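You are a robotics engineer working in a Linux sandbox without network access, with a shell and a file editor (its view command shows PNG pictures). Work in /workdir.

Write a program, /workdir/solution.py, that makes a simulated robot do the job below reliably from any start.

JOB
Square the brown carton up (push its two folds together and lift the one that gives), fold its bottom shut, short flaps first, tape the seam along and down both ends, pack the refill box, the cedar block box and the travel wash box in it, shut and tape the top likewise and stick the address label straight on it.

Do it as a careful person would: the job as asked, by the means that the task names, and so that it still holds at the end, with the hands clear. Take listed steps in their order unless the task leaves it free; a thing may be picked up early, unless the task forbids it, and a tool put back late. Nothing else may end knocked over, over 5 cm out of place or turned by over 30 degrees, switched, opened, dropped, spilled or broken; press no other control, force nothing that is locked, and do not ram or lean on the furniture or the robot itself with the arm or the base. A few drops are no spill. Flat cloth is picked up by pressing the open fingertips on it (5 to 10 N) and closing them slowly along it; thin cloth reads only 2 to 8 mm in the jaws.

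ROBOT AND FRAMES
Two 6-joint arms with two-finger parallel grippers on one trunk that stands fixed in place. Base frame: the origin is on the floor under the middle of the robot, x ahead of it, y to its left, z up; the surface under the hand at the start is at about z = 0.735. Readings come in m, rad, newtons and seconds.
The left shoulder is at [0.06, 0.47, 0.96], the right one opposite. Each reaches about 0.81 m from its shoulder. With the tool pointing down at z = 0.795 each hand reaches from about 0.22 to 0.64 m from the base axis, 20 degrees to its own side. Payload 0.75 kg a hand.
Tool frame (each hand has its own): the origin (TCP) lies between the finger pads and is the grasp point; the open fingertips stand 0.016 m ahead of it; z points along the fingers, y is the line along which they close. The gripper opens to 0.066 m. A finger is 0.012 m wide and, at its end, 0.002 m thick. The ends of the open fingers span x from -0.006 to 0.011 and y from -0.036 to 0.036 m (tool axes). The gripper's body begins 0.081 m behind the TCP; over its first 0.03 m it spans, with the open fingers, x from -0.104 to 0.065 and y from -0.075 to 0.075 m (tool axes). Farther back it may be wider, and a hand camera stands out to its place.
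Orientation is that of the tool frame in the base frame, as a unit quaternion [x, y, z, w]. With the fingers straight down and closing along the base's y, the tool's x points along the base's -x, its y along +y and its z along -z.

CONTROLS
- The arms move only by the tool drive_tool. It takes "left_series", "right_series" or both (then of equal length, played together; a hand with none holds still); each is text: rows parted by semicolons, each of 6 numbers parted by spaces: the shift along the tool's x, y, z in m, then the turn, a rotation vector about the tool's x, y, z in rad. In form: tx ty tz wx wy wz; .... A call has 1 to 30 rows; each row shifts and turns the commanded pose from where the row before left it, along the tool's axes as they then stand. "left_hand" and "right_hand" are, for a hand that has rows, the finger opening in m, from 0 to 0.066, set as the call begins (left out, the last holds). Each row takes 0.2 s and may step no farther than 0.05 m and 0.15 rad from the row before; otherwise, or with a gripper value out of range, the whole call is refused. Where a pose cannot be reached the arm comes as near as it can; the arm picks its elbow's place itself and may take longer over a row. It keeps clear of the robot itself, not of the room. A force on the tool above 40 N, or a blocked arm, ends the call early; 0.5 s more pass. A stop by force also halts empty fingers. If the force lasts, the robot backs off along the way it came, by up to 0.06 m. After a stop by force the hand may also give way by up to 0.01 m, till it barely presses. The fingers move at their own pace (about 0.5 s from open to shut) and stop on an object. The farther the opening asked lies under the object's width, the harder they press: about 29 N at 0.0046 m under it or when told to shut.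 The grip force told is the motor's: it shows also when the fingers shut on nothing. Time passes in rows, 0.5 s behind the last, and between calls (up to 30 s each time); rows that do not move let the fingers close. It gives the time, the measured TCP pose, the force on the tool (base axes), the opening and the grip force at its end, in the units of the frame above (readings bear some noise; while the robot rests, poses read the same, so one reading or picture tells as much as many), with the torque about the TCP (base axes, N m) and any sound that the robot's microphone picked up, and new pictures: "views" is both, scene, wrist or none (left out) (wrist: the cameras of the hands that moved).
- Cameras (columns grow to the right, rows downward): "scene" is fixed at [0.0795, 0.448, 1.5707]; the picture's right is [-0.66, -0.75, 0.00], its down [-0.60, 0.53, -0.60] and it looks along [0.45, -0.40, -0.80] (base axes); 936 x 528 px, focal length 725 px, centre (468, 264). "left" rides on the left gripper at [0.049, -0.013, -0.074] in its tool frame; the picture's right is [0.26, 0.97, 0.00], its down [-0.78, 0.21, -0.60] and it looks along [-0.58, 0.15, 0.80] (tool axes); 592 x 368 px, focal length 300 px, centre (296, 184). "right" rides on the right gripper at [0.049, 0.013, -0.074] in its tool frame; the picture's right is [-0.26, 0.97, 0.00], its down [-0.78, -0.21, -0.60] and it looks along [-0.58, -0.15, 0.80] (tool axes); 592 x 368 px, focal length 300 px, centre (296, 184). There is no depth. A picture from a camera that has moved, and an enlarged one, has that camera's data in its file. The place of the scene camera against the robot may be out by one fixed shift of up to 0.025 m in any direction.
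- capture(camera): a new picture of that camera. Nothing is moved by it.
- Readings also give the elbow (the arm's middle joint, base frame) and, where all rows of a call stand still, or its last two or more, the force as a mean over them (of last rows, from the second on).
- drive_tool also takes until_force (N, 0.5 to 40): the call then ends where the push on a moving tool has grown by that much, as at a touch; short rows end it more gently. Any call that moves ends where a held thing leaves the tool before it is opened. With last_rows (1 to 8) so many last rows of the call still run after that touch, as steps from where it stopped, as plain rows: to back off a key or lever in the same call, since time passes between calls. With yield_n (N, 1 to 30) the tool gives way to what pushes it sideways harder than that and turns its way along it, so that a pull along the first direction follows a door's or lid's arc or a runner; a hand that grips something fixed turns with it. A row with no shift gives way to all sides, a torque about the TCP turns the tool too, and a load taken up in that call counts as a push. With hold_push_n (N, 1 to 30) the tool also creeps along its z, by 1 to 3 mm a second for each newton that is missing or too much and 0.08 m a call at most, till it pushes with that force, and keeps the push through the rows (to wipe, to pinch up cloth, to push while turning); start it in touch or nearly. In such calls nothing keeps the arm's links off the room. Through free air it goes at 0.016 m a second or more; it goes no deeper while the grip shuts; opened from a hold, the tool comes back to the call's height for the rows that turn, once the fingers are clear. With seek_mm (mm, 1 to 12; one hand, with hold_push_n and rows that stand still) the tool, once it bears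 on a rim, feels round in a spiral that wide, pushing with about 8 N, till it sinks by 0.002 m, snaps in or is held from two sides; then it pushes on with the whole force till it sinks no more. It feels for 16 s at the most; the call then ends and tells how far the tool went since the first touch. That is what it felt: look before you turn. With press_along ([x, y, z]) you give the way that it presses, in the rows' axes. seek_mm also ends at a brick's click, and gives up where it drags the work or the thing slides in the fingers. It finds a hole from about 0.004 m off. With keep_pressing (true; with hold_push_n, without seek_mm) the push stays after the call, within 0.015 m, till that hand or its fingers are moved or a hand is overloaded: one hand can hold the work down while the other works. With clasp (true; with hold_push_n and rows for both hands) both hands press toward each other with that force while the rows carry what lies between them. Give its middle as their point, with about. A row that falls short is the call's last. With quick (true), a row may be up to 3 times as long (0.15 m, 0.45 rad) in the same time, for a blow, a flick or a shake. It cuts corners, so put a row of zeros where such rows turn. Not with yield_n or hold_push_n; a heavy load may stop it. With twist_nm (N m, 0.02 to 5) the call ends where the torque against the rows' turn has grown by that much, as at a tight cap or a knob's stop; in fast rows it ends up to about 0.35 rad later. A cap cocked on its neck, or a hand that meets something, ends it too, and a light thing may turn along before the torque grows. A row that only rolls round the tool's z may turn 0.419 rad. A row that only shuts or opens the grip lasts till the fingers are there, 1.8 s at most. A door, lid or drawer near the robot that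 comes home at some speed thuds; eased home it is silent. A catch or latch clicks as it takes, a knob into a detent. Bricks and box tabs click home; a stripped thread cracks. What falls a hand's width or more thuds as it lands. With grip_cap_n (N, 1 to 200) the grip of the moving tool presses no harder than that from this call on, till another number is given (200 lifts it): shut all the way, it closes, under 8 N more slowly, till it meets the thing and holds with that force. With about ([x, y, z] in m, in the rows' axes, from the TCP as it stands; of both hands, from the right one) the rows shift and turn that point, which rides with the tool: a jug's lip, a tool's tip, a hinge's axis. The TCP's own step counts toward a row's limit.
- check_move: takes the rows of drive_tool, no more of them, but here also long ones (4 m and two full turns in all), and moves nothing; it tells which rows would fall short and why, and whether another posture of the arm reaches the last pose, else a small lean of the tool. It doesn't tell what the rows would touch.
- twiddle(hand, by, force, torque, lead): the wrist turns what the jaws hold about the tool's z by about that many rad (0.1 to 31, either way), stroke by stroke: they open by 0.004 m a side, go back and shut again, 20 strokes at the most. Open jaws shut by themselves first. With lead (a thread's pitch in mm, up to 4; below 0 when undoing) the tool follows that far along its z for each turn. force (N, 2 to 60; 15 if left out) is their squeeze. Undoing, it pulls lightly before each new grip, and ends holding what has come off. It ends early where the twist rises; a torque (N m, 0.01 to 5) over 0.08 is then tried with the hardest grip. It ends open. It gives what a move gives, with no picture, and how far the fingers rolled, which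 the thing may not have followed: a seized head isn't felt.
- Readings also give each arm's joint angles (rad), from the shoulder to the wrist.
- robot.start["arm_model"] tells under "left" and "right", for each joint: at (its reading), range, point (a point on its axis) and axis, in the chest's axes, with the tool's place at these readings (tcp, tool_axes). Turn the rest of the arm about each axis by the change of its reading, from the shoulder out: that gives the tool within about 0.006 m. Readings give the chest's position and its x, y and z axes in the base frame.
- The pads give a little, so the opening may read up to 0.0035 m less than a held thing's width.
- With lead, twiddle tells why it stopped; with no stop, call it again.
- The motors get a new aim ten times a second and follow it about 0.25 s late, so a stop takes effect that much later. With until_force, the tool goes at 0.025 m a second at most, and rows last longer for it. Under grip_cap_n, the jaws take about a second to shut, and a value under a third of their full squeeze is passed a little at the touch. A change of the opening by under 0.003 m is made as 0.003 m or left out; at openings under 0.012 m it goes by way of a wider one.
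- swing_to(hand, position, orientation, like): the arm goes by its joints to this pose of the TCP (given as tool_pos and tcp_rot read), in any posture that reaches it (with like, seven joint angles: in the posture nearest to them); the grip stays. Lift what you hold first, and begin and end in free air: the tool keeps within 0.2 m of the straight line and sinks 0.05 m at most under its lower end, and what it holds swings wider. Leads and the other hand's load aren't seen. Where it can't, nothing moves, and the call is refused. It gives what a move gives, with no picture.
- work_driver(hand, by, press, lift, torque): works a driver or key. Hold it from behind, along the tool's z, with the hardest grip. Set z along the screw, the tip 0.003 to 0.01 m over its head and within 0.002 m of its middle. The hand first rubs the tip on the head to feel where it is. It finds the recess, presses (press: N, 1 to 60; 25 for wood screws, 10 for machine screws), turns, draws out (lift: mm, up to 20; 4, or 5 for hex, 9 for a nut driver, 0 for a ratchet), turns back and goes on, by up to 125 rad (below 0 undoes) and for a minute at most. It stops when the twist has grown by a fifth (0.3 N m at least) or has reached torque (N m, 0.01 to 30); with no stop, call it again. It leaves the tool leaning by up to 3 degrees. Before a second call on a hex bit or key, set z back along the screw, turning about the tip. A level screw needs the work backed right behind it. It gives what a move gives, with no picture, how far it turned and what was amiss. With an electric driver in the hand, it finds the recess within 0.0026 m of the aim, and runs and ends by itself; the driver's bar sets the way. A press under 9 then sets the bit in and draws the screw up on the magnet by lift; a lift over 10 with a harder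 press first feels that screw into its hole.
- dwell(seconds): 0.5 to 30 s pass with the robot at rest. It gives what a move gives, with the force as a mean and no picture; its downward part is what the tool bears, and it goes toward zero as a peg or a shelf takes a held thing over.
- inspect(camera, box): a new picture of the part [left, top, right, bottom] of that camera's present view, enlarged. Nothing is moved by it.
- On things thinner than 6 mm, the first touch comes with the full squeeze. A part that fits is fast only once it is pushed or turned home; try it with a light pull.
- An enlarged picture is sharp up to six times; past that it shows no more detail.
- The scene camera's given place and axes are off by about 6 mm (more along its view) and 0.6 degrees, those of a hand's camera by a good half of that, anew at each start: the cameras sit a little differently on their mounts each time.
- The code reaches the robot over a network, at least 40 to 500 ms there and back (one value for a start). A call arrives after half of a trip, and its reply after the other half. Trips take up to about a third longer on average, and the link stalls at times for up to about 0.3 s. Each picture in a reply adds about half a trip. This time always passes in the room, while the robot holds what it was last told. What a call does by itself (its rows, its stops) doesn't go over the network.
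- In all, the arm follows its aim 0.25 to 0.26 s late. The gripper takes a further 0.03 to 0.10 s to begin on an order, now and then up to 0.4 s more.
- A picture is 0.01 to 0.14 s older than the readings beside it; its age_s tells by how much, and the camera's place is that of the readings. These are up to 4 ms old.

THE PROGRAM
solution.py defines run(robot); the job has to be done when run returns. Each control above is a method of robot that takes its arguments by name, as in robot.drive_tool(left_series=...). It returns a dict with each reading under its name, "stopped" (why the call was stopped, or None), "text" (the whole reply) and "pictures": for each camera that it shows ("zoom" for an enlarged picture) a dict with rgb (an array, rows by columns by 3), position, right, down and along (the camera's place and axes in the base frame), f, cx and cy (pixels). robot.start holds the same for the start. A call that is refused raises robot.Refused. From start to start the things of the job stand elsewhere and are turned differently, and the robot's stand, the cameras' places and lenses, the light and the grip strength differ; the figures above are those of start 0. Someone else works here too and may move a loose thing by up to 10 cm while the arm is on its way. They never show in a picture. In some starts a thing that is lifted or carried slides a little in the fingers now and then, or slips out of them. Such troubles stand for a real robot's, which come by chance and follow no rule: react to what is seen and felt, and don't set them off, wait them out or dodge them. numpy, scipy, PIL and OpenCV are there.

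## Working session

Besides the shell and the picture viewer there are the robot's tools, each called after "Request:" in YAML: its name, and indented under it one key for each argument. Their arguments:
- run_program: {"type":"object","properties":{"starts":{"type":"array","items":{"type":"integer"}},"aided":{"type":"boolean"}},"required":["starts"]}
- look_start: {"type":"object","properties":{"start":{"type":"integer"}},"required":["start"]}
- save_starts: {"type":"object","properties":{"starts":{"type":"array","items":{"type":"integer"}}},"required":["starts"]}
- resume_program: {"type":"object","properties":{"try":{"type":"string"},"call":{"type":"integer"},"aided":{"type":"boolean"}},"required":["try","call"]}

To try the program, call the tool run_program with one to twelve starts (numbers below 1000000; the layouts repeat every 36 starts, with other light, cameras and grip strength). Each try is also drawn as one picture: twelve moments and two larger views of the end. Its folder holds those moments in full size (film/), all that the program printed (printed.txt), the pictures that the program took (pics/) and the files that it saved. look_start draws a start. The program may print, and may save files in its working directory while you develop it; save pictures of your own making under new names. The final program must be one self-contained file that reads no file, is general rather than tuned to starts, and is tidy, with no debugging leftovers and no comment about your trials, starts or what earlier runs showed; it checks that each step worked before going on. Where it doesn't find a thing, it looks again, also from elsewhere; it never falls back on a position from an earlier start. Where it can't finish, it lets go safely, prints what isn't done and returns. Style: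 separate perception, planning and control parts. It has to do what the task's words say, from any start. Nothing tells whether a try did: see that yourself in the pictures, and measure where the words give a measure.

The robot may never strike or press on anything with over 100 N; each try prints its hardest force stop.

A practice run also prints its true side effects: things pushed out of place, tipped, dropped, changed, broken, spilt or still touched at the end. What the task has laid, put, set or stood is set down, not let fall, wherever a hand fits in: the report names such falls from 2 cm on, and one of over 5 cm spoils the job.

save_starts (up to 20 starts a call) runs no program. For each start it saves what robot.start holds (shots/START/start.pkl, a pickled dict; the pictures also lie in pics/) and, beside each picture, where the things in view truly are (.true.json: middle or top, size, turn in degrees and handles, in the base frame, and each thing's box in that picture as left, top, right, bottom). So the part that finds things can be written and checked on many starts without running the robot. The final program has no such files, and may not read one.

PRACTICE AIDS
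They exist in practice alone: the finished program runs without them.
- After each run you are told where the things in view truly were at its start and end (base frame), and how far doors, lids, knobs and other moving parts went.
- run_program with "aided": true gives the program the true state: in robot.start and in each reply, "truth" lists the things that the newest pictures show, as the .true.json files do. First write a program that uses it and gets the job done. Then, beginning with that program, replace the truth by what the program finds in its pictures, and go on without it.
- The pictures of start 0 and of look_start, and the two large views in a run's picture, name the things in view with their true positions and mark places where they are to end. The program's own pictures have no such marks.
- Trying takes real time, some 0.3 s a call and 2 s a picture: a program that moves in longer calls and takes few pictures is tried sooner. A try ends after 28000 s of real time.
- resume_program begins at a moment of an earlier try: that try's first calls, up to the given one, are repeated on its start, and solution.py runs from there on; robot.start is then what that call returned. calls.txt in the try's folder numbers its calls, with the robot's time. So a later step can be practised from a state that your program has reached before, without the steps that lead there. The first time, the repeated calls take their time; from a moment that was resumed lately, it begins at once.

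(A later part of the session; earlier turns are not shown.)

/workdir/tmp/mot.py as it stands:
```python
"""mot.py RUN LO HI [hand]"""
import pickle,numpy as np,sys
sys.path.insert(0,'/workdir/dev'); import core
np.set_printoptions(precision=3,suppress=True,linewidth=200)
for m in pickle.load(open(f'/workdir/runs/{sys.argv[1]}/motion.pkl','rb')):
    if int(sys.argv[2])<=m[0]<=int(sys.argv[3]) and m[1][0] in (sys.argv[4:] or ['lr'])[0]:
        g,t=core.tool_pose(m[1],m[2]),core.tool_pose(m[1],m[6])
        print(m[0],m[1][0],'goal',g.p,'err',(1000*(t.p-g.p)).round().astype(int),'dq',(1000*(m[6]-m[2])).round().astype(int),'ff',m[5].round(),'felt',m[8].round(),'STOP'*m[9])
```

Request:
run_program:
  starts: [275,276,278,279,280,281,282,283,284,285,286,287]
  aided: true

```text
start 275: the program ran to its end; ended at 1258 s after 849 calls; force stops 0; side effects: none; picture: runs/099_start275/film.png
truly, at the start (base frame, m): brown carton middle [0.435, 0.02, 0.737], turned -90.0 degrees; refill box middle [0.337, 0.324, 0.755], turned 57.0 degrees; brown carton inside top [0.375, 0.02, 0.813], turned -90.0 degrees; cedar block box middle [0.55, 0.269, 0.75], turned 53.0 degrees; address label middle [0.565, -0.375, 0.81], turned -90.0 degrees; brown carton back bottom flap middle [0.331, -0.13, 0.746], turned to 0.0 degrees (shut 90.0, open 0.0); brown carton front bottom flap middle [0.331, 0.02, 0.737], turned to 0.0 degrees (shut 90.0, open 0.0); brown carton left bottom flap middle [0.335, 0.055, 0.743], turned to 0.0 degrees (shut 90.0, open 0.0); brown carton back wall middle [0.435, -0.13, 0.746], turned to 178.0 degrees (shut 90.0, open 0.0); brown carton left wall middle [0.435, 0.055, 0.743], turned to 2.0 degrees (shut 90.0, open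 0.0); brown carton left top flap middle [0.535, 0.055, 0.743], turned to 0.0 degrees (shut 90.0, open 0.0); brown carton front top flap middle [0.539, 0.02, 0.737], turned to 0.0 degrees (shut 90.0, open 0.0); brown carton back top flap middle [0.539, -0.13, 0.746], turned to 0.0 degrees (shut 90.0, open 0.0)
truly, at the end (base frame, m): brown carton middle [0.323, -0.068, 0.802], turned 148.0 degrees; refill box middle [0.327, 0.042, 0.763], turned -62.0 degrees; address label middle [0.343, -0.031, 0.87], turned 57.0 degrees; red tape gun middle [0.382, -0.421, 0.764], turned -70.0 degrees
truly, parts that move: brown carton back bottom flap turns from 90 (shut) to 0 (open) degrees: 0 at the start, -8.5 to 90.3 on the way, 90.1 at the end; brown carton front bottom flap turns from 90 (shut) to 0 (open) degrees: 0 at the start, -4.1 to 90.4 on the way, 90.1 at the end; brown carton left bottom flap turns from 90 (shut) to 0 (open) degrees: 0 at the start, 0 to 157.5 on the way, 89.7 at the end; brown carton back wall turns from 90 (shut) to 0 (open) degrees: 178 at the start, 45 to 178 on the way, 92.6 at the end; brown carton left wall turns from 90 (shut) to 0 (open) degrees: 2 at the start, 2 to 135 on the way, 87.4 at the end; brown carton left top flap turns from 90 (shut) to 0 (open) degrees: 0 at the start, 0 to 155.8 on the way, 90.2 at the end; brown carton front top flap turns from 90 (shut) to 0 (open) degrees: 0 at the start, -5.8 to 90.4 on the way, 90.3 at the end; brown carton back top flap turns from 90 (shut) to 0 (open) degrees: 0 at the start, -0.9 to 90.3 on the way, 90.3 at the end
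ALL DONE

start 276: the program ran to its end; ended at 1314 s after 889 calls; force stops 0; side effects: none; picture: runs/099_start276/film.png
truly, at the start (base frame, m): brown carton middle [0.437, 0.161, 0.737], turned -76.0 degrees; refill box middle [0.532, 0.374, 0.755], turned 18.0 degrees; brown carton inside top [0.38, 0.146, 0.813], turned -76.0 degrees; cedar block box middle [0.633, 0.265, 0.75], turned 57.0 degrees; travel wash box middle [0.676, 0.136, 0.752], turned 135.0 degrees; address label middle [0.692, -0.31, 0.81], turned -96.0 degrees; brown carton back bottom flap middle [0.374, -0.01, 0.746], turned to 0.0 degrees (shut 90.0, open 0.0); brown carton left wall middle [0.429, 0.195, 0.743], turned to 2.0 degrees (shut 90.0, open 0.0); brown carton back wall middle [0.475, 0.016, 0.746], turned to 178.0 degrees (shut 90.0, open 0.0); brown carton left top flap middle [0.525, 0.22, 0.743], turned to 0.0 degrees (shut 90.0, open 0.0); brown carton left bottom flap middle [0.332, 0.17, 0.743], turned to 0.0 degrees (shut 90.0, open 0.0); brown carton front bottom flap middle [0.337, 0.135, 0.737], turned to 0.0 degrees (shut 90.0, open 0.0); brown carton front top flap middle [0.538, 0.187, 0.737], turned to 0.0 degrees (shut 90.0, open 0.0); brown carton back top flap middle [0.575, 0.042, 0.746], turned to 0.0 degrees (shut 90.0, open 0.0); red tape gun middle [0.483, -0.378, 0.764], turned -74.0 degrees
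truly, at the end (base frame, m): brown carton middle [0.314, -0.064, 0.802], turned 147.0 degrees; address label middle [0.337, -0.027, 0.87], turned 56.0 degrees; red tape gun middle [0.482, -0.38, 0.764], turned -75.0 degrees
truly, parts that move: brown carton back bottom flap turns from 90 (shut) to 0 (open) degrees: 0 at the start, -9.9 to 90.4 on the way, 90 at the end; brown carton left wall turns from 90 (shut) to 0 (open) degrees: 2 at the start, 2 to 135 on the way, 87.4 at the end; brown carton back wall turns from 90 (shut) to 0 (open) degrees: 178 at the start, 45 to 178 on the way, 92.6 at the end; brown carton left top flap turns from 90 (shut) to 0 (open) degrees: 0 at the start, 0 to 157.9 on the way, 90.8 at the end; brown carton left bottom flap turns from 90 (shut) to 0 (open) degrees: 0 at the start, 0 to 160.8 on the way, 89.8 at the end; brown carton front bottom flap turns from 90 (shut) to 0 (open) degrees: 0 at the start, -3.4 to 90.4 on the way, 90.1 at the end; brown carton front top flap turns from 90 (shut) to 0 (open) degrees: 0 at the start, -6.6 to 90.3 on the way, 90.3 at the end; brown carton back top flap turns from 90 (shut) to 0 (open) degrees: 0 at the start, -0.8 to 90.4 on the way, 90.3 at the end
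ALL DONE

start 278: the program ran to its end; ended at 1545 s after 1002 calls; force stops 0; side effects: none; picture: runs/099_start278/film.png
truly, at the start (base frame, m): brown carton middle [0.435, 0.12, 0.737], turned -90.0 degrees; refill box middle [0.344, 0.383, 0.755], turned -164.0 degrees; brown carton inside top [0.375, 0.12, 0.813], turned -90.0 degrees; cedar block box middle [0.652, 0.31, 0.75], turned 152.0 degrees; travel wash box middle [0.649, 0.154, 0.752], turned -96.0 degrees; address label middle [0.565, -0.275, 0.81], turned -90.0 degrees; brown carton back bottom flap middle [0.331, -0.03, 0.746], turned to 0.0 degrees (shut 90.0, open 0.0); brown carton back wall middle [0.435, -0.03, 0.746], turned to 178.0 degrees (shut 90.0, open 0.0); brown carton front bottom flap middle [0.331, 0.12, 0.737], turned to 0.0 degrees (shut 90.0, open 0.0); brown carton left bottom flap middle [0.335, 0.155, 0.743], turned to 0.0 degrees (shut 90.0, open 0.0); brown carton back top flap middle [0.539, -0.03, 0.746], turned to 0.0 degrees (shut 90.0, open 0.0); brown carton left wall middle [0.435, 0.155, 0.743], turned to 2.0 degrees (shut 90.0, open 0.0); brown carton front top flap middle [0.539, 0.12, 0.737], turned to 0.0 degrees (shut 90.0, open 0.0); brown carton left top flap middle [0.535, 0.155, 0.743], turned to 0.0 degrees (shut 90.0, open 0.0); red tape gun middle [0.383, -0.316, 0.764], turned -70.0 degrees; label feeder middle [0.591, -0.275, 0.772], turned -90.0 degrees
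truly, at the end (base frame, m): brown carton middle [0.313, -0.073, 0.802], turned 147.0 degrees; address label middle [0.336, -0.036, 0.87], turned 57.0 degrees; red tape gun middle [0.382, -0.323, 0.764], turned -70.0 degrees
truly, parts that move: brown carton back bottom flap turns from 90 (shut) to 0 (open) degrees: 0 at the start, -8.3 to 90.4 on the way, 90.1 at the end; brown carton back wall turns from 90 (shut) to 0 (open) degrees: 178 at the start, 45 to 178 on the way, 92.6 at the end; brown carton front bottom flap turns from 90 (shut) to 0 (open) degrees: 0 at the start, -3.5 to 90.4 on the way, 90 at the end; brown carton left bottom flap turns from 90 (shut) to 0 (open) degrees: 0 at the start, 0 to 170.7 on the way, 89.8 at the end; brown carton back top flap turns from 90 (shut) to 0 (open) degrees: 0 at the start, -0.9 to 90.4 on the way, 90.3 at the end; brown carton left wall turns from 90 (shut) to 0 (open) degrees: 2 at the start, 2 to 135 on the way, 87.4 at the end; brown carton front top flap turns from 90 (shut) to 0 (open) degrees: 0 at the start, -5.5 to 90.4 on the way, 90.4 at the end; brown carton left top flap turns from 90 (shut) to 0 (open) degrees: 0 at the start, 0 to 159.9 on the way, 93.6 at the end
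ALL DONE

start 279: the program ran to its end; ended at 1386 s after 944 calls; force stops 0; side effects: none; picture: runs/099_start279/film.png
truly, at the start (base frame, m): brown carton middle [0.453, -0.058, 0.737], turned -102.0 degrees; refill box middle [0.372, 0.167, 0.755], turned 107.0 degrees; brown carton inside top [0.395, -0.046, 0.813], turned -102.0 degrees; cedar block box middle [0.612, 0.133, 0.75], turned 90.0 degrees; travel wash box middle [0.499, 0.156, 0.752], turned -44.0 degrees; address label middle [0.576, -0.442, 0.81], turned -118.0 degrees; brown carton back bottom flap middle [0.32, -0.183, 0.746], turned to 0.0 degrees (shut 90.0, open 0.0); brown carton left bottom flap middle [0.363, -0.003, 0.743], turned to 0.0 degrees (shut 90.0, open 0.0); brown carton left wall middle [0.46, -0.024, 0.743], turned to 2.0 degrees (shut 90.0, open 0.0); brown carton back wall middle [0.421, -0.205, 0.746], turned to 178.0 degrees (shut 90.0, open 0.0); brown carton front bottom flap middle [0.351, -0.036, 0.737], turned to 0.0 degrees (shut 90.0, open 0.0); brown carton left top flap middle [0.558, -0.045, 0.743], turned to 0.0 degrees (shut 90.0, open 0.0); brown carton back top flap middle [0.523, -0.227, 0.746], turned to 0.0 degrees (shut 90.0, open 0.0); brown carton front top flap middle [0.554, -0.08, 0.737], turned to 0.0 degrees (shut 90.0, open 0.0)
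truly, at the end (base frame, m): brown carton middle [0.322, -0.066, 0.802], turned 148.0 degrees; address label middle [0.342, -0.026, 0.87], turned 57.0 degrees; red tape gun middle [0.392, -0.501, 0.764], turned -75.0 degrees
truly, parts that move: brown carton back bottom flap turns from 90 (shut) to 0 (open) degrees: 0 at the start, -9.2 to 90.4 on the way, 90.1 at the end; brown carton left bottom flap turns from 90 (shut) to 0 (open) degrees: 0 at the start, 0 to 158.3 on the way, 89.8 at the end; brown carton left wall turns from 90 (shut) to 0 (open) degrees: 2 at the start, 2 to 135 on the way, 87.4 at the end; brown carton back wall turns from 90 (shut) to 0 (open) degrees: 178 at the start, 45 to 178 on the way, 92.6 at the end; brown carton front bottom flap turns from 90 (shut) to 0 (open) degrees: 0 at the start, -2.8 to 90.4 on the way, 90.1 at the end; brown carton left top flap turns from 90 (shut) to 0 (open) degrees: 0 at the start, 0 to 159.4 on the way, 93.3 at the end; brown carton back top flap turns from 90 (shut) to 0 (open) degrees: 0 at the start, -1.5 to 90.4 on the way, 90.3 at the end; brown carton front top flap turns from 90 (shut) to 0 (open) degrees: 0 at the start, -4.5 to 90.4 on the way, 90.4 at the end
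ALL DONE

start 280: the program ran to its end; ended at 1395 s after 801 calls; force stops 0; side effects: none; picture: runs/099_start280/film.png
truly, at the start (base frame, m): brown carton middle [0.39, 0.164, 0.737], turned -83.0 degrees; refill box middle [0.328, 0.401, 0.755], turned -58.0 degrees; brown carton inside top [0.331, 0.157, 0.813], turned -83.0 degrees; cedar block box middle [0.594, 0.281, 0.75], turned 25.0 degrees; travel wash box middle [0.48, 0.415, 0.752], turned -122.0 degrees; address label middle [0.616, -0.281, 0.81], turned -62.0 degrees; brown carton back bottom flap middle [0.304, 0.003, 0.746], turned to 0.0 degrees (shut 90.0, open 0.0); brown carton back wall middle [0.407, 0.015, 0.746], turned to 178.0 degrees (shut 90.0, open 0.0); brown carton front bottom flap middle [0.287, 0.152, 0.737], turned to 0.0 degrees (shut 90.0, open 0.0); brown carton left wall middle [0.386, 0.198, 0.743], turned to 2.0 degrees (shut 90.0, open 0.0); brown carton left bottom flap middle [0.287, 0.187, 0.743], turned to 0.0 degrees (shut 90.0, open 0.0); brown carton left top flap middle [0.485, 0.21, 0.743], turned to 0.0 degrees (shut 90.0, open 0.0); brown carton back top flap middle [0.51, 0.026, 0.746], turned to 0.0 degrees (shut 90.0, open 0.0); brown carton front top flap middle [0.493, 0.175, 0.737], turned to 0.0 degrees (shut 90.0, open 0.0)
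truly, at the end (base frame, m): brown carton middle [0.312, -0.073, 0.802], turned 146.0 degrees; refill box middle [0.322, 0.032, 0.763], turned -63.0 degrees; address label middle [0.337, -0.036, 0.87], turned 56.0 degrees; red tape gun middle [0.379, -0.331, 0.764], turned -75.0 degrees
truly, parts that move: brown carton back bottom flap turns from 90 (shut) to 0 (open) degrees: 0 at the start, -10.2 to 90.4 on the way, 90 at the end; brown carton back wall turns from 90 (shut) to 0 (open) degrees: 178 at the start, 45 to 178 on the way, 92.6 at the end; brown carton front bottom flap turns from 90 (shut) to 0 (open) degrees: 0 at the start, -2.9 to 90.4 on the way, 90 at the end; brown carton left wall turns from 90 (shut) to 0 (open) degrees: 2 at the start, 2 to 135 on the way, 87.4 at the end; brown carton left bottom flap turns from 90 (shut) to 0 (open) degrees: 0 at the start, 0 to 160.1 on the way, 89.7 at the end; brown carton left top flap turns from 90 (shut) to 0 (open) degrees: 0 at the start, 0 to 160.4 on the way, 93.4 at the end; brown carton back top flap turns from 90 (shut) to 0 (open) degrees: 0 at the start, -3.1 to 90.4 on the way, 90.3 at the end; brown carton front top flap turns from 90 (shut) to 0 (open) degrees: 0 at the start, -6.1 to 90.4 on the way, 90.4 at the end
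ALL DONE

start 281: the program ran to its end; ended at 1485 s after 872 calls; force stops 0; side effects: none; picture: runs/099_start281/film.png
truly, at the start (base frame, m): brown carton middle [0.496, 0.019, 0.737], turned -112.0 degrees; refill box middle [0.421, 0.364, 0.755], turned -174.0 degrees; brown carton inside top [0.441, 0.041, 0.813], turned -112.0 degrees; cedar block box middle [0.361, 0.221, 0.75], turned 99.0 degrees; travel wash box middle [0.596, 0.287, 0.752], turned 93.0 degrees; address label middle [0.572, -0.32, 0.81], turned -93.0 degrees; brown carton left bottom flap middle [0.416, 0.089, 0.743], turned to 0.0 degrees (shut 90.0, open 0.0); brown carton front bottom flap middle [0.399, 0.057, 0.737], turned to 0.0 degrees (shut 90.0, open 0.0); brown carton back bottom flap middle [0.344, -0.082, 0.746], turned to 0.0 degrees (shut 90.0, open 0.0); brown carton left wall middle [0.509, 0.051, 0.743], turned to 2.0 degrees (shut 90.0, open 0.0); brown carton back wall middle [0.44, -0.12, 0.746], turned to 178.0 degrees (shut 90.0, open 0.0); brown carton left top flap middle [0.602, 0.014, 0.743], turned to 0.0 degrees (shut 90.0, open 0.0); brown carton back top flap middle [0.537, -0.159, 0.746], turned to 0.0 degrees (shut 90.0, open 0.0); brown carton front top flap middle [0.592, -0.02, 0.737], turned to 0.0 degrees (shut 90.0, open 0.0)
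truly, at the end (base frame, m): brown carton middle [0.304, -0.069, 0.802], turned 146.0 degrees; address label middle [0.328, -0.029, 0.87], turned 56.0 degrees; red tape gun middle [0.377, -0.423, 0.764], turned -70.0 degrees
truly, parts that move: brown carton left bottom flap turns from 90 (shut) to 0 (open) degrees: 0 at the start, 0 to 157.8 on the way, 89.7 at the end; brown carton front bottom flap turns from 90 (shut) to 0 (open) degrees: 0 at the start, -2.2 to 90.5 on the way, 90.1 at the end; brown carton back bottom flap turns from 90 (shut) to 0 (open) degrees: 0 at the start, -9.7 to 90.4 on the way, 90 at the end; brown carton left wall turns from 90 (shut) to 0 (open) degrees: 2 at the start, 2 to 135 on the way, 87.4 at the end; brown carton back wall turns from 90 (shut) to 0 (open) degrees: 178 at the start, 45 to 178 on the way, 92.6 at the end; brown carton left top flap turns from 90 (shut) to 0 (open) degrees: 0 at the start, 0 to 161.3 on the way, 94 at the end; brown carton back top flap turns from 90 (shut) to 0 (open) degrees: 0 at the start, -1.1 to 90.4 on the way, 90.3 at the end; brown carton front top flap turns from 90 (shut) to 0 (open) degrees: 0 at the start, -5.2 to 90.4 on the way, 90.4 at the end
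TROUBLE step 8 call 495 the cedar block box slipped out of the hand
ALL DONE

start 282: the program ran to its end; ended at 1453 s after 1011 calls; force stops 0; side effects: none; picture: runs/099_start282/film.png
truly, at the start (base frame, m): brown carton middle [0.448, -0.07, 0.737], turned -94.0 degrees; refill box middle [0.333, 0.126, 0.755], turned 147.0 degrees; brown carton inside top [0.388, -0.066, 0.813], turned -94.0 degrees; cedar block box middle [0.356, 0.242, 0.75], turned 106.0 degrees; travel wash box middle [0.544, 0.11, 0.752], turned 121.0 degrees; address label middle [0.573, -0.458, 0.81], turned -94.0 degrees; brown carton back bottom flap middle [0.334, -0.212, 0.746], turned to 0.0 degrees (shut 90.0, open 0.0); brown carton back wall middle [0.438, -0.22, 0.746], turned to 178.0 degrees (shut 90.0, open 0.0); brown carton right bottom flap middle [0.335, -0.248, 0.739], turned to -0.0 degrees (shut 90.0, open 0.0); brown carton right wall middle [0.435, -0.255, 0.739], turned to 2.0 degrees (shut 90.0, open 0.0); brown carton front bottom flap middle [0.344, -0.063, 0.737], turned to 0.0 degrees (shut 90.0, open 0.0); brown carton left bottom flap middle [0.351, -0.028, 0.743], turned to 0.0 degrees (shut 90.0, open 0.0); brown carton left wall middle [0.45, -0.035, 0.743], turned to 2.0 degrees (shut 90.0, open 0.0); brown carton back top flap middle [0.541, -0.227, 0.746], turned to 0.0 degrees (shut 90.0, open 0.0); brown carton right top flap middle [0.535, -0.262, 0.739], turned to -0.0 degrees (shut 90.0, open 0.0); brown carton front top flap middle [0.551, -0.077, 0.737], turned to 0.0 degrees (shut 90.0, open 0.0)
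truly, at the end (base frame, m): brown carton middle [0.318, -0.068, 0.802], turned 148.0 degrees; address label middle [0.337, -0.032, 0.87], turned 58.0 degrees; red tape gun middle [0.393, -0.46, 0.764], turned -68.0 degrees
truly, parts that move: brown carton back bottom flap turns from 90 (shut) to 0 (open) degrees: 0 at the start, -9.5 to 90.4 on the way, 90.1 at the end; brown carton back wall turns from 90 (shut) to 0 (open) degrees: 178 at the start, 45 to 178 on the way, 92.6 at the end; brown carton right bottom flap turns from 90 (shut) to 0 (open) degrees: -0 at the start, -0 to 161.9 on the way, 89.7 at the end; brown carton right wall turns from 90 (shut) to 0 (open) degrees: 2 at the start, 2 to 135 on the way, 87.4 at the end; brown carton front bottom flap turns from 90 (shut) to 0 (open) degrees: 0 at the start, -2.7 to 90.4 on the way, 90 at the end; brown carton left bottom flap turns from 90 (shut) to 0 (open) degrees: 0 at the start, 0 to 161.2 on the way, 89.8 at the end; brown carton left wall turns from 90 (shut) to 0 (open) degrees: 2 at the start, 2 to 135 on the way, 87.4 at the end; brown carton back top flap turns from 90 (shut) to 0 (open) degrees: 0 at the start, -1 to 90.4 on the way, 90.3 at the end
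ALL DONE

start 283: the program ran to its end; ended at 1232 s after 846 calls; force stops 0; side effects: none; picture: runs/099_start283/film.png
truly, at the start (base frame, m): brown carton middle [0.422, 0.078, 0.737], turned -79.0 degrees; refill box middle [0.334, 0.319, 0.755], turned 174.0 degrees; brown carton inside top [0.363, 0.067, 0.813], turned -79.0 degrees; cedar block box middle [0.612, 0.153, 0.75], turned 161.0 degrees; travel wash box middle [0.572, 0.333, 0.752], turned -96.0 degrees; address label middle [0.643, -0.298, 0.81], turned -61.0 degrees; brown carton back bottom flap middle [0.348, -0.088, 0.746], turned to 0.0 degrees (shut 90.0, open 0.0); brown carton back wall middle [0.45, -0.069, 0.746], turned to 178.0 degrees (shut 90.0, open 0.0); brown carton front bottom flap middle [0.32, 0.059, 0.737], turned to 0.0 degrees (shut 90.0, open 0.0); brown carton left bottom flap middle [0.317, 0.094, 0.743], turned to 0.0 degrees (shut 90.0, open 0.0); brown carton left wall middle [0.415, 0.113, 0.743], turned to 2.0 degrees (shut 90.0, open 0.0); brown carton back top flap middle [0.552, -0.049, 0.746], turned to 0.0 degrees (shut 90.0, open 0.0); brown carton front top flap middle [0.524, 0.098, 0.737], turned to 0.0 degrees (shut 90.0, open 0.0); brown carton left top flap middle [0.513, 0.132, 0.743], turned to 0.0 degrees (shut 90.0, open 0.0); red tape gun middle [0.45, -0.357, 0.764], turned -68.0 degrees; label feeder middle [0.665, -0.285, 0.772], turned -61.0 degrees
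truly, at the end (base frame, m): brown carton middle [0.312, -0.065, 0.802], turned 147.0 degrees; address label middle [0.333, -0.028, 0.87], turned 58.0 degrees; red tape gun middle [0.447, -0.359, 0.764], turned -68.0 degrees
truly, parts that move: brown carton back bottom flap turns from 90 (shut) to 0 (open) degrees: 0 at the start, -9.7 to 90.4 on the way, 90 at the end; brown carton back wall turns from 90 (shut) to 0 (open) degrees: 178 at the start, 45 to 178 on the way, 92.6 at the end; brown carton front bottom flap turns from 90 (shut) to 0 (open) degrees: 0 at the start, -4.2 to 90.5 on the way, 90.1 at the end; brown carton left bottom flap turns from 90 (shut) to 0 (open) degrees: 0 at the start, 0 to 163 on the way, 89.8 at the end; brown carton left wall turns from 90 (shut) to 0 (open) degrees: 2 at the start, 2 to 135 on the way, 87.4 at the end; brown carton back top flap turns from 90 (shut) to 0 (open) degrees: 0 at the start, -1.2 to 90.4 on the way, 90.3 at the end; brown carton front top flap turns from 90 (shut) to 0 (open) degrees: 0 at the start, -6.6 to 90.4 on the way, 90.3 at the end; brown carton left top flap turns from 90 (shut) to 0 (open) degrees: 0 at the start, 0 to 159.9 on the way, 91.3 at the end
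ALL DONE

start 284: the program ran to its end; ended at 1775 s after 1253 calls; force stops 0; side effects: parcel label is still touched; picture: runs/099_start284/film.png
truly, at the start (base frame, m): brown carton middle [0.321, 0.062, 0.737], turned -68.0 degrees; refill box middle [0.307, 0.405, 0.755], turned -79.0 degrees; brown carton inside top [0.266, 0.039, 0.814], turned -68.0 degrees; cedar block box middle [0.597, 0.28, 0.75], turned 175.0 degrees; travel wash box middle [0.564, 0.072, 0.752], turned 167.0 degrees; address label middle [0.507, -0.379, 0.81], turned -77.0 degrees; brown carton back wall middle [0.377, -0.077, 0.746], turned to 178.0 degrees (shut 90.0, open 0.0); brown carton back bottom flap middle [0.281, -0.116, 0.746], turned to 0.1 degrees (shut 90.0, open 0.0); brown carton back top flap middle [0.474, -0.038, 0.746], turned to 0.0 degrees (shut 90.0, open 0.0); brown carton left top flap middle [0.4, 0.132, 0.744], turned to 0.0 degrees (shut 90.0, open 0.0); brown carton front bottom flap middle [0.225, 0.023, 0.737], turned to 0.0 degrees (shut 90.0, open 0.0); brown carton left wall middle [0.308, 0.095, 0.744], turned to 2.0 degrees (shut 90.0, open 0.0); brown carton left bottom flap middle [0.215, 0.057, 0.744], turned to 0.0 degrees (shut 90.0, open 0.0); brown carton front top flap middle [0.417, 0.101, 0.737], turned to 0.0 degrees (shut 90.0, open 0.0); red tape gun middle [0.346, -0.354, 0.764], turned -75.0 degrees; label feeder middle [0.533, -0.373, 0.772], turned -77.0 degrees
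truly, at the end (base frame, m): brown carton middle [0.323, -0.06, 0.802], turned 147.0 degrees; address label middle [0.262, -0.553, 1.049], turned 180.0 degrees; red tape gun middle [0.343, -0.352, 0.764], turned -76.0 degrees
truly, parts that move: brown carton back wall turns from 90 (shut) to 0 (open) degrees: 178 at the start, 45 to 178 on the way, 92.6 at the end; brown carton back bottom flap turns from 90 (shut) to 0 (open) degrees: 0.1 at the start, -9.9 to 90.4 on the way, 90.1 at the end; brown carton back top flap turns from 90 (shut) to 0 (open) degrees: 0 at the start, -1.4 to 90.4 on the way, 90.3 at the end; brown carton left top flap turns from 90 (shut) to 0 (open) degrees: 0 at the start, 0 to 161.5 on the way, 93.1 at the end; brown carton front bottom flap turns from 90 (shut) to 0 (open) degrees: 0 at the start, -4.7 to 90.4 on the way, 90 at the end; brown carton left wall turns from 90 (shut) to 0 (open) degrees: 2 at the start, 2 to 135 on the way, 87.4 at the end; brown carton left bottom flap turns from 90 (shut) to 0 (open) degrees: 0 at the start, 0 to 161.7 on the way, 89.8 at the end; brown carton front top flap turns from 90 (shut) to 0 (open) degrees: 0 at the start, -6.2 to 90.4 on the way, 90.3 at the end
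TROUBLE step 2 call 175 the flat carton could not be drawn within reach
TROUBLE step 10 call 968 the left hand was stopped on its way
TROUBLE step 12 call 1185 the right arm cannot take the pose it needs
TROUBLE step 12 call 1201 the right arm cannot take the pose it needs
TROUBLE step 12 call 1217 the right arm cannot take the pose it needs
TROUBLE step 12 call 1233 the right arm cannot take the pose it needs
TROUBLE step 12 call 1248 the right arm cannot take the pose it needs
FAILED 12 stick the label on the right arm cannot take the pose it needs

start 285: the program ran to its end; ended at 4794 s after 3292 calls; force stops 0; side effects: none; picture: runs/099_start285/film.png
truly, at the start (base frame, m): refill box middle [0.342, 0.215, 0.755], turned -178.0 degrees; brown carton inside top [0.332, 0.0, 0.814], turned -76.0 degrees; cedar block box middle [0.48, 0.305, 0.75], turned 27.0 degrees; travel wash box middle [0.584, 0.281, 0.752], turned -88.0 degrees; address label middle [0.578, -0.317, 0.81], turned -60.0 degrees; brown carton back bottom flap middle [0.325, -0.156, 0.746], turned to 0.1 degrees (shut 90.0, open 0.0); brown carton back wall middle [0.426, -0.131, 0.746], turned to 178.0 degrees (shut 90.0, open 0.0); brown carton front bottom flap middle [0.289, -0.011, 0.737], turned to 0.0 degrees (shut 90.0, open 0.0); brown carton left bottom flap middle [0.284, 0.024, 0.744], turned to 0.0 degrees (shut 90.0, open 0.0); brown carton left wall middle [0.381, 0.049, 0.744], turned to 2.0 degrees (shut 90.0, open 0.0); brown carton left top flap middle [0.478, 0.073, 0.744], turned to 0.0 degrees (shut 90.0, open 0.0); brown carton back top flap middle [0.527, -0.106, 0.746], turned to 0.0 degrees (shut 90.0, open 0.0); brown carton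 front top flap middle [0.491, 0.039, 0.737], turned to 0.0 degrees (shut 90.0, open 0.0); label feeder middle [0.6, -0.304, 0.772], turned -60.0 degrees; red tape gun middle [0.389, -0.405, 0.764], turned -73.0 degrees
truly, at the end (base frame, m): brown carton middle [0.315, -0.067, 0.802], turned 149.0 degrees; address label middle [0.578, -0.317, 0.81], turned -60.0 degrees; red tape gun middle [0.385, -0.408, 0.764], turned -73.0 degrees
truly, parts that move: brown carton back bottom flap turns from 90 (shut) to 0 (open) degrees: 0.1 at the start, -9.7 to 90.4 on the way, 90 at the end; brown carton back wall turns from 90 (shut) to 0 (open) degrees: 178 at the start, 45 to 178 on the way, 92.6 at the end; brown carton front bottom flap turns from 90 (shut) to 0 (open) degrees: 0 at the start, -3.2 to 90.5 on the way, 90 at the end; brown carton left bottom flap turns from 90 (shut) to 0 (open) degrees: 0 at the start, 0 to 159.1 on the way, 89.8 at the end; brown carton left wall turns from 90 (shut) to 0 (open) degrees: 2 at the start, 2 to 135 on the way, 87.4 at the end; brown carton left top flap turns from 90 (shut) to 0 (open) degrees: 0 at the start, 0 to 156.5 on the way, 92.1 at the end; brown carton back top flap turns from 90 (shut) to 0 (open) degrees: 0 at the start, -1.2 to 90.4 on the way, 90.4 at the end; brown carton front top flap turns from 90 (shut) to 0 (open) degrees: 0 at the start, -6.4 to 90.4 on the way, 90.4 at the end
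TROUBLE step 11 call 1172 the tape does not stick all along the seam
TROUBLE step 11 call 1706 the tape does not stick all along the seam
TROUBLE step 11 call 2212 the tape does not stick all along the seam
TROUBLE step 11 call 2755 the tape does not stick all along the seam
TROUBLE step 11 call 3288 the tape does not stick all along the seam
FAILED 11 tape the top the tape does not stick all along the seam

start 286: the program ran to its end; ended at 1396 s after 767 calls; force stops 0; side effects: none; picture: runs/099_start286/film.png
truly, at the start (base frame, m): brown carton middle [0.435, 0.07, 0.737], turned -90.0 degrees; refill box middle [0.346, 0.349, 0.755], turned -59.0 degrees; brown carton inside top [0.375, 0.07, 0.813], turned -90.0 degrees; cedar block box middle [0.476, 0.377, 0.75], turned 119.0 degrees; travel wash box middle [0.627, 0.299, 0.752], turned 154.0 degrees; address label middle [0.565, -0.325, 0.81], turned -90.0 degrees; brown carton back bottom flap middle [0.331, -0.08, 0.746], turned to 0.0 degrees (shut 90.0, open 0.0); brown carton left bottom flap middle [0.335, 0.105, 0.743], turned to 0.0 degrees (shut 90.0, open 0.0); brown carton left wall middle [0.435, 0.105, 0.743], turned to 2.0 degrees (shut 90.0, open 0.0); brown carton back wall middle [0.435, -0.08, 0.746], turned to 178.0 degrees (shut 90.0, open 0.0); brown carton front bottom flap middle [0.331, 0.07, 0.737], turned to 0.0 degrees (shut 90.0, open 0.0); brown carton left top flap middle [0.535, 0.105, 0.743], turned to 0.0 degrees (shut 90.0, open 0.0); brown carton front top flap middle [0.539, 0.07, 0.737], turned to 0.0 degrees (shut 90.0, open 0.0); brown carton back top flap middle [0.539, -0.08, 0.746], turned to 0.0 degrees (shut 90.0, open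 0.0)
truly, at the end (base frame, m): brown carton middle [0.318, -0.067, 0.802], turned 148.0 degrees; address label middle [0.34, -0.027, 0.87], turned 57.0 degrees; red tape gun middle [0.377, -0.37, 0.764], turned -70.0 degrees
truly, parts that move: brown carton back bottom flap turns from 90 (shut) to 0 (open) degrees: 0 at the start, -10 to 90.4 on the way, 90 at the end; brown carton left bottom flap turns from 90 (shut) to 0 (open) degrees: 0 at the start, 0 to 162.2 on the way, 89.8 at the end; brown carton left wall turns from 90 (shut) to 0 (open) degrees: 2 at the start, 2 to 135 on the way, 87.5 at the end; brown carton back wall turns from 90 (shut) to 0 (open) degrees: 178 at the start, 45 to 178 on the way, 92.5 at the end; brown carton front bottom flap turns from 90 (shut) to 0 (open) degrees: 0 at the start, -1.5 to 90.5 on the way, 90.1 at the end; brown carton left top flap turns from 90 (shut) to 0 (open) degrees: 0 at the start, 0 to 157.7 on the way, 93.1 at the end; brown carton front top flap turns from 90 (shut) to 0 (open) degrees: 0 at the start, -6.5 to 90.4 on the way, 90.3 at the end; brown carton back top flap turns from 90 (shut) to 0 (open) degrees: 0 at the start, -1.5 to 90.4 on the way, 90.4 at the end
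ALL DONE

start 287: the program ran to its end; ended at 1894 s after 1127 calls; force stops 0; side effects: none; picture: runs/099_start287/film.png
truly, at the start (base frame, m): brown carton middle [0.405, 0.069, 0.737], turned -79.0 degrees; refill box middle [0.278, 0.284, 0.755], turned 89.0 degrees; brown carton inside top [0.347, 0.057, 0.813], turned -79.0 degrees; cedar block box middle [0.467, 0.257, 0.75], turned -144.0 degrees; travel wash box middle [0.603, 0.094, 0.752], turned 94.0 degrees; address label middle [0.594, -0.389, 0.81], turned -113.0 degrees; brown carton left top flap middle [0.496, 0.123, 0.743], turned to 0.0 degrees (shut 90.0, open 0.0); brown carton left wall middle [0.398, 0.103, 0.743], turned to 2.0 degrees (shut 90.0, open 0.0); brown carton back bottom flap middle [0.333, -0.098, 0.746], turned to 0.0 degrees (shut 90.0, open 0.0); brown carton front top flap middle [0.507, 0.089, 0.737], turned to 0.0 degrees (shut 90.0, open 0.0); brown carton left bottom flap middle [0.3, 0.084, 0.743], turned to 0.0 degrees (shut 90.0, open 0.0); brown carton back wall middle [0.434, -0.078, 0.746], turned to 178.0 degrees (shut 90.0, open 0.0); brown carton front bottom flap middle [0.303, 0.049, 0.737], turned to 0.0 degrees (shut 90.0, open 0.0); brown carton back top flap middle [0.536, -0.058, 0.746], turned to 0.0 degrees (shut 90.0, open 0.0); red tape gun middle [0.405, -0.413, 0.764], turned -86.0 degrees
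truly, at the end (base frame, m): brown carton middle [0.319, -0.075, 0.802], turned 147.0 degrees; address label middle [0.344, -0.036, 0.87], turned 57.0 degrees; red tape gun middle [0.403, -0.419, 0.764], turned -86.0 degrees
truly, parts that move: brown carton left top flap turns from 90 (shut) to 0 (open) degrees: 0 at the start, 0 to 161.1 on the way, 93.9 at the end; brown carton left wall turns from 90 (shut) to 0 (open) degrees: 2 at the start, 2 to 135 on the way, 87.4 at the end; brown carton back bottom flap turns from 90 (shut) to 0 (open) degrees: 0 at the start, -8.4 to 90.4 on the way, 90 at the end; brown carton front top flap turns from 90 (shut) to 0 (open) degrees: 0 at the start, -4.4 to 90.4 on the way, 90.4 at the end; brown carton left bottom flap turns from 90 (shut) to 0 (open) degrees: 0 at the start, 0 to 160.8 on the way, 89.7 at the end; brown carton back wall turns from 90 (shut) to 0 (open) degrees: 178 at the start, 45 to 178 on the way, 92.6 at the end; brown carton front bottom flap turns from 90 (shut) to 0 (open) degrees: 0 at the start, -3.9 to 90.4 on the way, 90 at the end; brown carton back top flap turns from 90 (shut) to 0 (open) degrees: 0 at the start, -0.7 to 90.4 on the way, 90.3 at the end
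ALL DONE
```

```bash
cd /workdir; python3 tmp/strokes.py 099 | cut -c1-200 | sed -e 's/  */ /g' | awk '{ $3="";$4="";$5="";$6="";$7="";$8=""; print}' | sed -e 's/  */ /g' | head -46 | cut -c1-150
```

```text
275 358 far 92 2 | top z 14 6 P-5.4 10 | near [-139 -10] [-102 -120 3 -44] 3 snap [(-102, -41, -56)] #################
275 766 far 92 2 | top z 13 9 P-7.5 10 | near [-131 -9] [-101 -122 3 -45] 2 snap [(-101, -42, -48)] #################
276 396 far 99 3 | top z 16 17 P-6.2 11 | near [-131 -1] [-101 -129 5 -40] 3 snap [(-101, -37, -48)] #################
276 806 far 99 4 | top z 14 17 P-7.3 11 | near [-131 -1] [-101 -132 1 -41] 3 snap [(-101, -37, -48)] #################
278 381 far 92 3 | top z 14 7 P-5.4 10 | near [-139 -8] [ -95 -112 2 -35] 3 snap [(-95, -31, -56)] #################
278 774 far 92 1 | top z 11 11 P-5.9 10 | near [-131 -6] [ -94 -115 6 -32] 2 snap [(80, 10, 13), (-94, -33, -48)] ############.#.##
278 918 far 85 4 | top z 10 8 P-5.9 10 | near [-131 -9] [ -87 -112 12 -30] 2 snap [(-87, -31, -48)] #################
279 451 far 92 2 | top z 11 5 P-7.5 10 | near [-139 -12] [ -95 -117 4 -43] 3 snap [(-95, -40, -48)] #################
279 857 far 92 3 | top z 10 7 P-6.3 10 | near [-131 -11] [-101 -122 2 -46] 3 snap [(-101, -44, -48)] #################
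280 351 far 92 3 | top z 12 8 P-6.2 11 | near [-131 -10] [-101 -125 3 -46] 3 snap [(-101, -46, -48)] #################
280 721 far 99 3 | top z 9 7 P-6.6 11 | near [-131 -10] [-101 -124 4 -47] 3 snap [(-101, -45, -48)] #################
281 339 far 99 2 | top z 10 7 P-6.7 10 | near [-131 -11] [-101 -122 1 -45] 3 snap [(-101, -43, -48)] #################
281 792 far 99 4 | top z 9 9 P-9.1 11 | near [-123 -9] [ -93 -122 3 -44] 3 snap [(-93, -42, -48)] #################
282 358 far 92 4 | top z 13 12 P-5.2 10 | near [-131 -5] [-101 -123 1 -39] 3 snap [(-101, -40, -48)] ##.....##########
282 782 far 92 2 | top z 4 1 P-5.3 10 | near [-123 -17] [ -93 -117 3 -48] 2 snap [(-93, -45, -48)] ################.
282 925 far 92 4 | top z 13 10 P-4.8 11 | near [-131 -7] [ -94 -120 8 -39] 3 snap [(-94, -39, -48)] #################
283 362 far 92 3 | top z 10 7 P-5.5 9 | near [-131 -11] [-101 -122 3 -46] 3 snap [(-101, -44, -48)] #################
283 763 far 99 4 | top z 11 8 P-4.7 11 | near [-123 -10] [ -93 -123 3 -43] 3 snap [(-93, -44, -48)] #################
284 558 far 92 3 | top z 12 7 P-6.6 7 | near [-131 -11] [ -80 -106 5 -30] 0 snap [(-131, -11, -68)] ...########.#.#.#
284 722 far 92 4 | top z 10 7 P-7.0 11 | near [-131 -10] [ -94 -118 10 -46] 2 snap [(-94, -40, -48)] #######.#########
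284 1143 far 92 4 | top z 11 7 P-5.7 10 | near [-131 -10] [-101 -126 4 -47] 3 snap [(-101, -46, -48)] #################
285 390 far 92 4 | top z 14 12 P-4.9 11 | near [-131 -6] [-101 -126 4 -39] 3 snap [(-101, -42, -48)] #################
285 817 far 99 3 | top z 13 4 P-4.6 8 | near [-163 -8] [-70 -80 11 6] 3 snap [(-107, 7, -33), (-77, 17, -68), (-175, -19, -30)] ###########.#.#.#
285 972 far 92 4 | top z 13 8 P-7.4 5 | near [-163 -7] [-70 -81 19 8] 0 snap [(-30, 9, -15), (-115, 8, -33)] ###########.#.#.#
285 1127 far 92 4 | top z 11 7 P-5.8 7 | near [-163 -7] [-70 -77 7 9] 3 snap [(-147, 8, -33), (-175, -18, -30)] ###########.#.#.#
285 1324 far 99 4 | top z 13 7 P-6.5 6 | near [-163 -7] [-70 -78 10 8] 2 snap [(-131, 8, -33), (-175, -18, -30)] #.........#.#.#.#
285 1472 far 99 3 | top z 12 7 P-4.4 4 | near [-163 -7] [-70 -79 20 9] 0 snap [(-30, 8, -15), (-115, 8, -33)] ###########.#.#.#
285 1662 far 92 4 | top z 13 6 P-7.1 7 | near [-163 -7] [-70 -81 7 8] 2 snap [(-139, 8, -33), (-175, -18, -30)] ###...#####.#.#.#
285 1867 far 99 4 | top z 13 8 P-7.1 7 | near [-163 -6] [-70 -78 10 9] 2 snap [(-115, 9, -33), (-175, -17, -30)] ###########.#.#.#
285 2016 far 92 3 | top z 11 4 P-6.6 5 | near [-163 -10] [-70 -82 18 6] 1 snap [(-30, 6, -15), (-115, 5, -33), (-70, 15, -68)] ###########.#.#.#
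285 2168 far 92 4 | top z 14 5 P-7.7 5 | near [-163 -8] [-70 -85 7 6] 2 snap [(-30, 9, -15), (-115, 7, -33), (-175, -19, -30)] ###########.#....
285 2371 far 99 3 | top z 11 7 P-10.1 5 | near [-163 -8] [-70 -85 15 8] 3 snap [(-115, 7, -33), (-175, -19, -30)] ###########.#....
285 2557 far 92 4 | top z 12 5 P-8.7 4 | near [-163 -9] [-70 -85 20 7] 2 snap [(-30, 8, -15), (-107, 6, -33), (-175, -20, -30)] ###########.#.#..
285 2711 far 92 4 | top z 14 10 P-8.8 5 | near [-163 -7] [-70 -88 10 8] 3 snap [(-30, 10, -15), (-107, 8, -33), (-175, -18, -30)] ###########.#.#.#
285 2908 far 99 4 | top z 13 8 P-7.7 3 | near [-163 -8] [-70 -87 16 9] 1 snap [(-30, 8, -15), (-107, 7, -33), (-175, -19, -30)] ###########.#.#..
285 3063 far 92 4 | top z 13 8 P-8.9 5 | near [-163 -7] [-70 -85 19 8] 0 snap [(-30, 8, -15), (-115, 8, -33)] ###########.#.#.#
285 3243 far 92 4 | top z 10 4 P-7.8 5 | near [-163 -10] [-70 -87 9 5] 2 snap [(-107, 5, -33), (-175, -21, -30)] ####...####.#.#.#
286 299 far 92 3 | top z 11 7 P-9.6 11 | near [-131 -11] [-101 -123 3 -49] 2 snap [(-101, -45, -48)] #################
286 683 far 99 4 | top z 12 10 P-6.3 11 | near [-131 -7] [-101 -128 3 -45] 3 snap [(-101, -43, -48)] #################
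287 397 far 92 1 | top z 14 10 P-4.6 10 | near [-139 -6] [-109 -128 2 -45] 4 snap [(80, 12, 13), (-109, -42, -48)] ############.#.##
287 534 far 78 4 | top z 14 11 P-4.9 10 | near [-139 -7] [-102 -126 8 -44] 2 snap [(-102, -43, -56)] #################
287 907 far 92 1 | top z 12 10 P-5.9 10 | near [-139 -8] [ -95 -119 4 -40] 4 snap [(80, 11, 13), (-95, -38, -56), (-95, -38, -56)] ############.#.##
287 1046 far 85 4 | top z 13 12 P-6.0 10 | near [-131 -6] [ -87 -111 11 -29] 2 snap [(-87, -28, -48)] #################
```

```bash
cd /workdir && awk '$1>=765 && $1<=817' runs/099_start285/log.txt | grep -v "see " | sed -e 's/   roll / /' -e 's/ rips / r/' | cut -c1-120 | tail -42; python3 tmp/mot.py 099_start285 790 812 | grep " r " | cut -c1-130
```

```text
774 20 9 5 [18 2 11] P [0 7 -13] r7 w 21.7 32  
775 -5 8 -5 [-9 1 11] P [1 13 -18] r8 w 21.7 32  
776 -30 8 -15 [-37 1 11] P [1 7 -3] r9 w 21.7 33  
777 -55 8 -25 [-63 0 10] P [0 10 1] r10 w 21.7 33  
778 -75 7 -33 [-86 1 10] P [0 10 -1] r10 w 21.7 32  
779 -83 7 -33 [-91 1 10] P [-1 9 0] r10 w 21.7 32  
780 -91 7 -33 [-100 1 10] P [-1 9 -1] r10 w 21.7 32  
781 -99 7 -33 [-110 1 10] P [-1 8 0] r10 w 21.7 32  
782 -107 7 -33 [-121 -1 4] P [-1 8 2] r11 w 21.7 33  
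783 -115 7 -33 [-128 -1 4] P [-1 7 3] r11 w 21.7 32  
784 -123 7 -33 [-136 -2 5] P [-1 8 3] r11 w 21.7 32  
785 -131 7 -33 [-146 -2 4] P [-1 8 3] r11 w 21.7 32  
786 -139 7 -33 [-152 -2 4] P [-2 10 4] r11 w 21.7 32  
787 -147 7 -33 [-161 -2 5] P [-2 9 4] r11 w 21.7 32  
788 -155 7 -33 [-169 -2 6] P [-2 9 3] r11 w 21.7 32  
789 -163 -8 -48 [-175 5 5] P [-2 8 2] r11 w 21.7 33  
797 -163 -8 -68 [-175 6 4] P [-1 7 1] r11 w 21.7 32  
798 -133 -8 -68 [-144 5 0] P [-1 8 0] r11 w 21.7 32  
799 -126 -8 -68 [-138 5 -1] P [-1 8 0] r11 w 21.7 33  
800 -119 -8 -68 [-131 4 -2] P [0 9 0] r11 w 21.7 33  
801 -112 -8 -68 [-127 4 -1] P [0 9 1] r11 w 21.7 32  
802 -105 -8 -68 [-121 5 3] P [1 9 -1] r11 w 21.7 33  
803 -98 -4 -68 [-117 5 6] P [1 10 -1] r11 w 21.7 32  
804 -91 -0 -68 [-102 6 9] P [0 8 0] r11 w 21.7 33  
805 -84 15 -68 [-96 7 22] P [0 7 1] r11 w 21.7 33  
806 -77 17 -68 [-88 5 23] P [0 9 1] r11 w 21.7 33  
807 -70 17 -68 [-82 5 22] P [0 8 1] r11 w 21.7 32  
808 -70 5 -68 [-83 4 14] P [0 10 1] r11 w 21.7 33  
809 -70 -7 -68 [-81 7 9] P [0 9 -1] r11 w 21.7 33  
810 -70 -19 -68 [-80 11 6] P [1 6 -4] r12 w 21.7 33  
811 -70 -19 -56 [-80 11 4] P [1 8 -4] r12 w 22.0 33  
812 -70 -19 -48 [-79 11 5] P [0 10 -4] r12 w 22.0 33  
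813 -70 -19 -40 [-77 12 6] P [0 11 -5] r13 w 22.0 33  
814 -140 -19 -35 [-151 6 -6] P [-1 9 3] r14 w 21.7 33  
815 -175 -19 -30 [-186 6 -4] P [-2 10 2] r14 w 21.7 32  
817 tape 14 3 C[0.311, -0.065, 0.802] y149 t90 btf=90 ftf=90 ltf=92 lw=87 rbf=90 rtf=93
797 r goal [0.051 0.15  0.971] err [-6  4 19] dq [  4 -11 -68  46   0 -64] ff [0. 0. 0.] felt [  4. -11.  -4.] 
798 r goal [0.076 0.135 0.971] err [-7  5 13] dq [  5  -7 -57  48  -4 -70] ff [0. 0. 0.] felt [-4. 10. -5.] 
799 r goal [0.082 0.131 0.971] err [-7  5 12] dq [  6  -5 -59  49  -5 -71] ff [0. 0. 0.] felt [-3. 10. -6.] 
800 r goal [0.088 0.128 0.971] err [-8  5 11] dq [  8  -6 -53  49  -5 -66] ff [0. 0. 0.] felt [-3.  9. -5.] 
801 r goal [0.094 0.124 0.971] err [-10   4  13] dq [ 12 -12 -50  50  -5 -62] ff [0. 0. 0.] felt [-4. 10. -6.] 
802 r goal [0.1   0.12  0.971] err [-12   6  16] dq [ 15 -14 -53  45  -5 -69] ff [0. 0. 0.] felt [-4.  8. -5.] 
803 r goal [0.106 0.117 0.974] err [-15   6  15] dq [ 20 -12 -55  45  -5 -67] ff [0. 0. 0.] felt [-5.  9. -4.] 
804 r goal [0.112 0.113 0.978] err [-6  5 14] dq [  6 -14 -47  46  -6 -66] ff [0. 0. 0.] felt [-3.  9. -5.] 
805 r goal [0.118 0.11  0.994] err [-7  5 12] dq [  7 -10 -48  45  -9 -60] ff [0. 0. 0.] felt [-2.  9. -6.] 
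806 r goal [0.124 0.106 0.996] err [-6  5 11] dq [  6 -10 -49  52  -9 -69] ff [0. 0. 0.] felt [-2.  8. -6.] 
807 r goal [0.13  0.102 0.996] err [-7  4 11] dq [  9 -14 -39  48  -9 -55] ff [0. 0. 0.] felt [-2.  9. -5.] 
808 r goal [0.13  0.102 0.984] err [-7  4 16] dq [  8 -22 -45  56  -8 -65] ff [0. 0. 0.] felt [-1.  1. -2.] 
809 r goal [0.13  0.102 0.972] err [-7  5 20] dq [  7 -26 -46  45  -8 -74] ff [0. 0. 0.] felt [-0.  2. -0.] 
810 r goal [0.13  0.102 0.96 ] err [-7  6 26] dq [  8 -34 -39  23  -7 -79] ff [0. 0. 0.] felt [0. 2. 3.] 
811 r goal [0.154 0.093 0.993] err [-6  5 23] dq [  8 -25 -41  23  -1 -70] ff [0. 0. 0.] felt [-2.  7.  1.] 
812 r goal [0.173 0.085 1.011] err [-5  4 25] dq [  4 -28 -44  34   1 -74] ff [0. 0. 0.] felt [-1.  7.  1.] 
```

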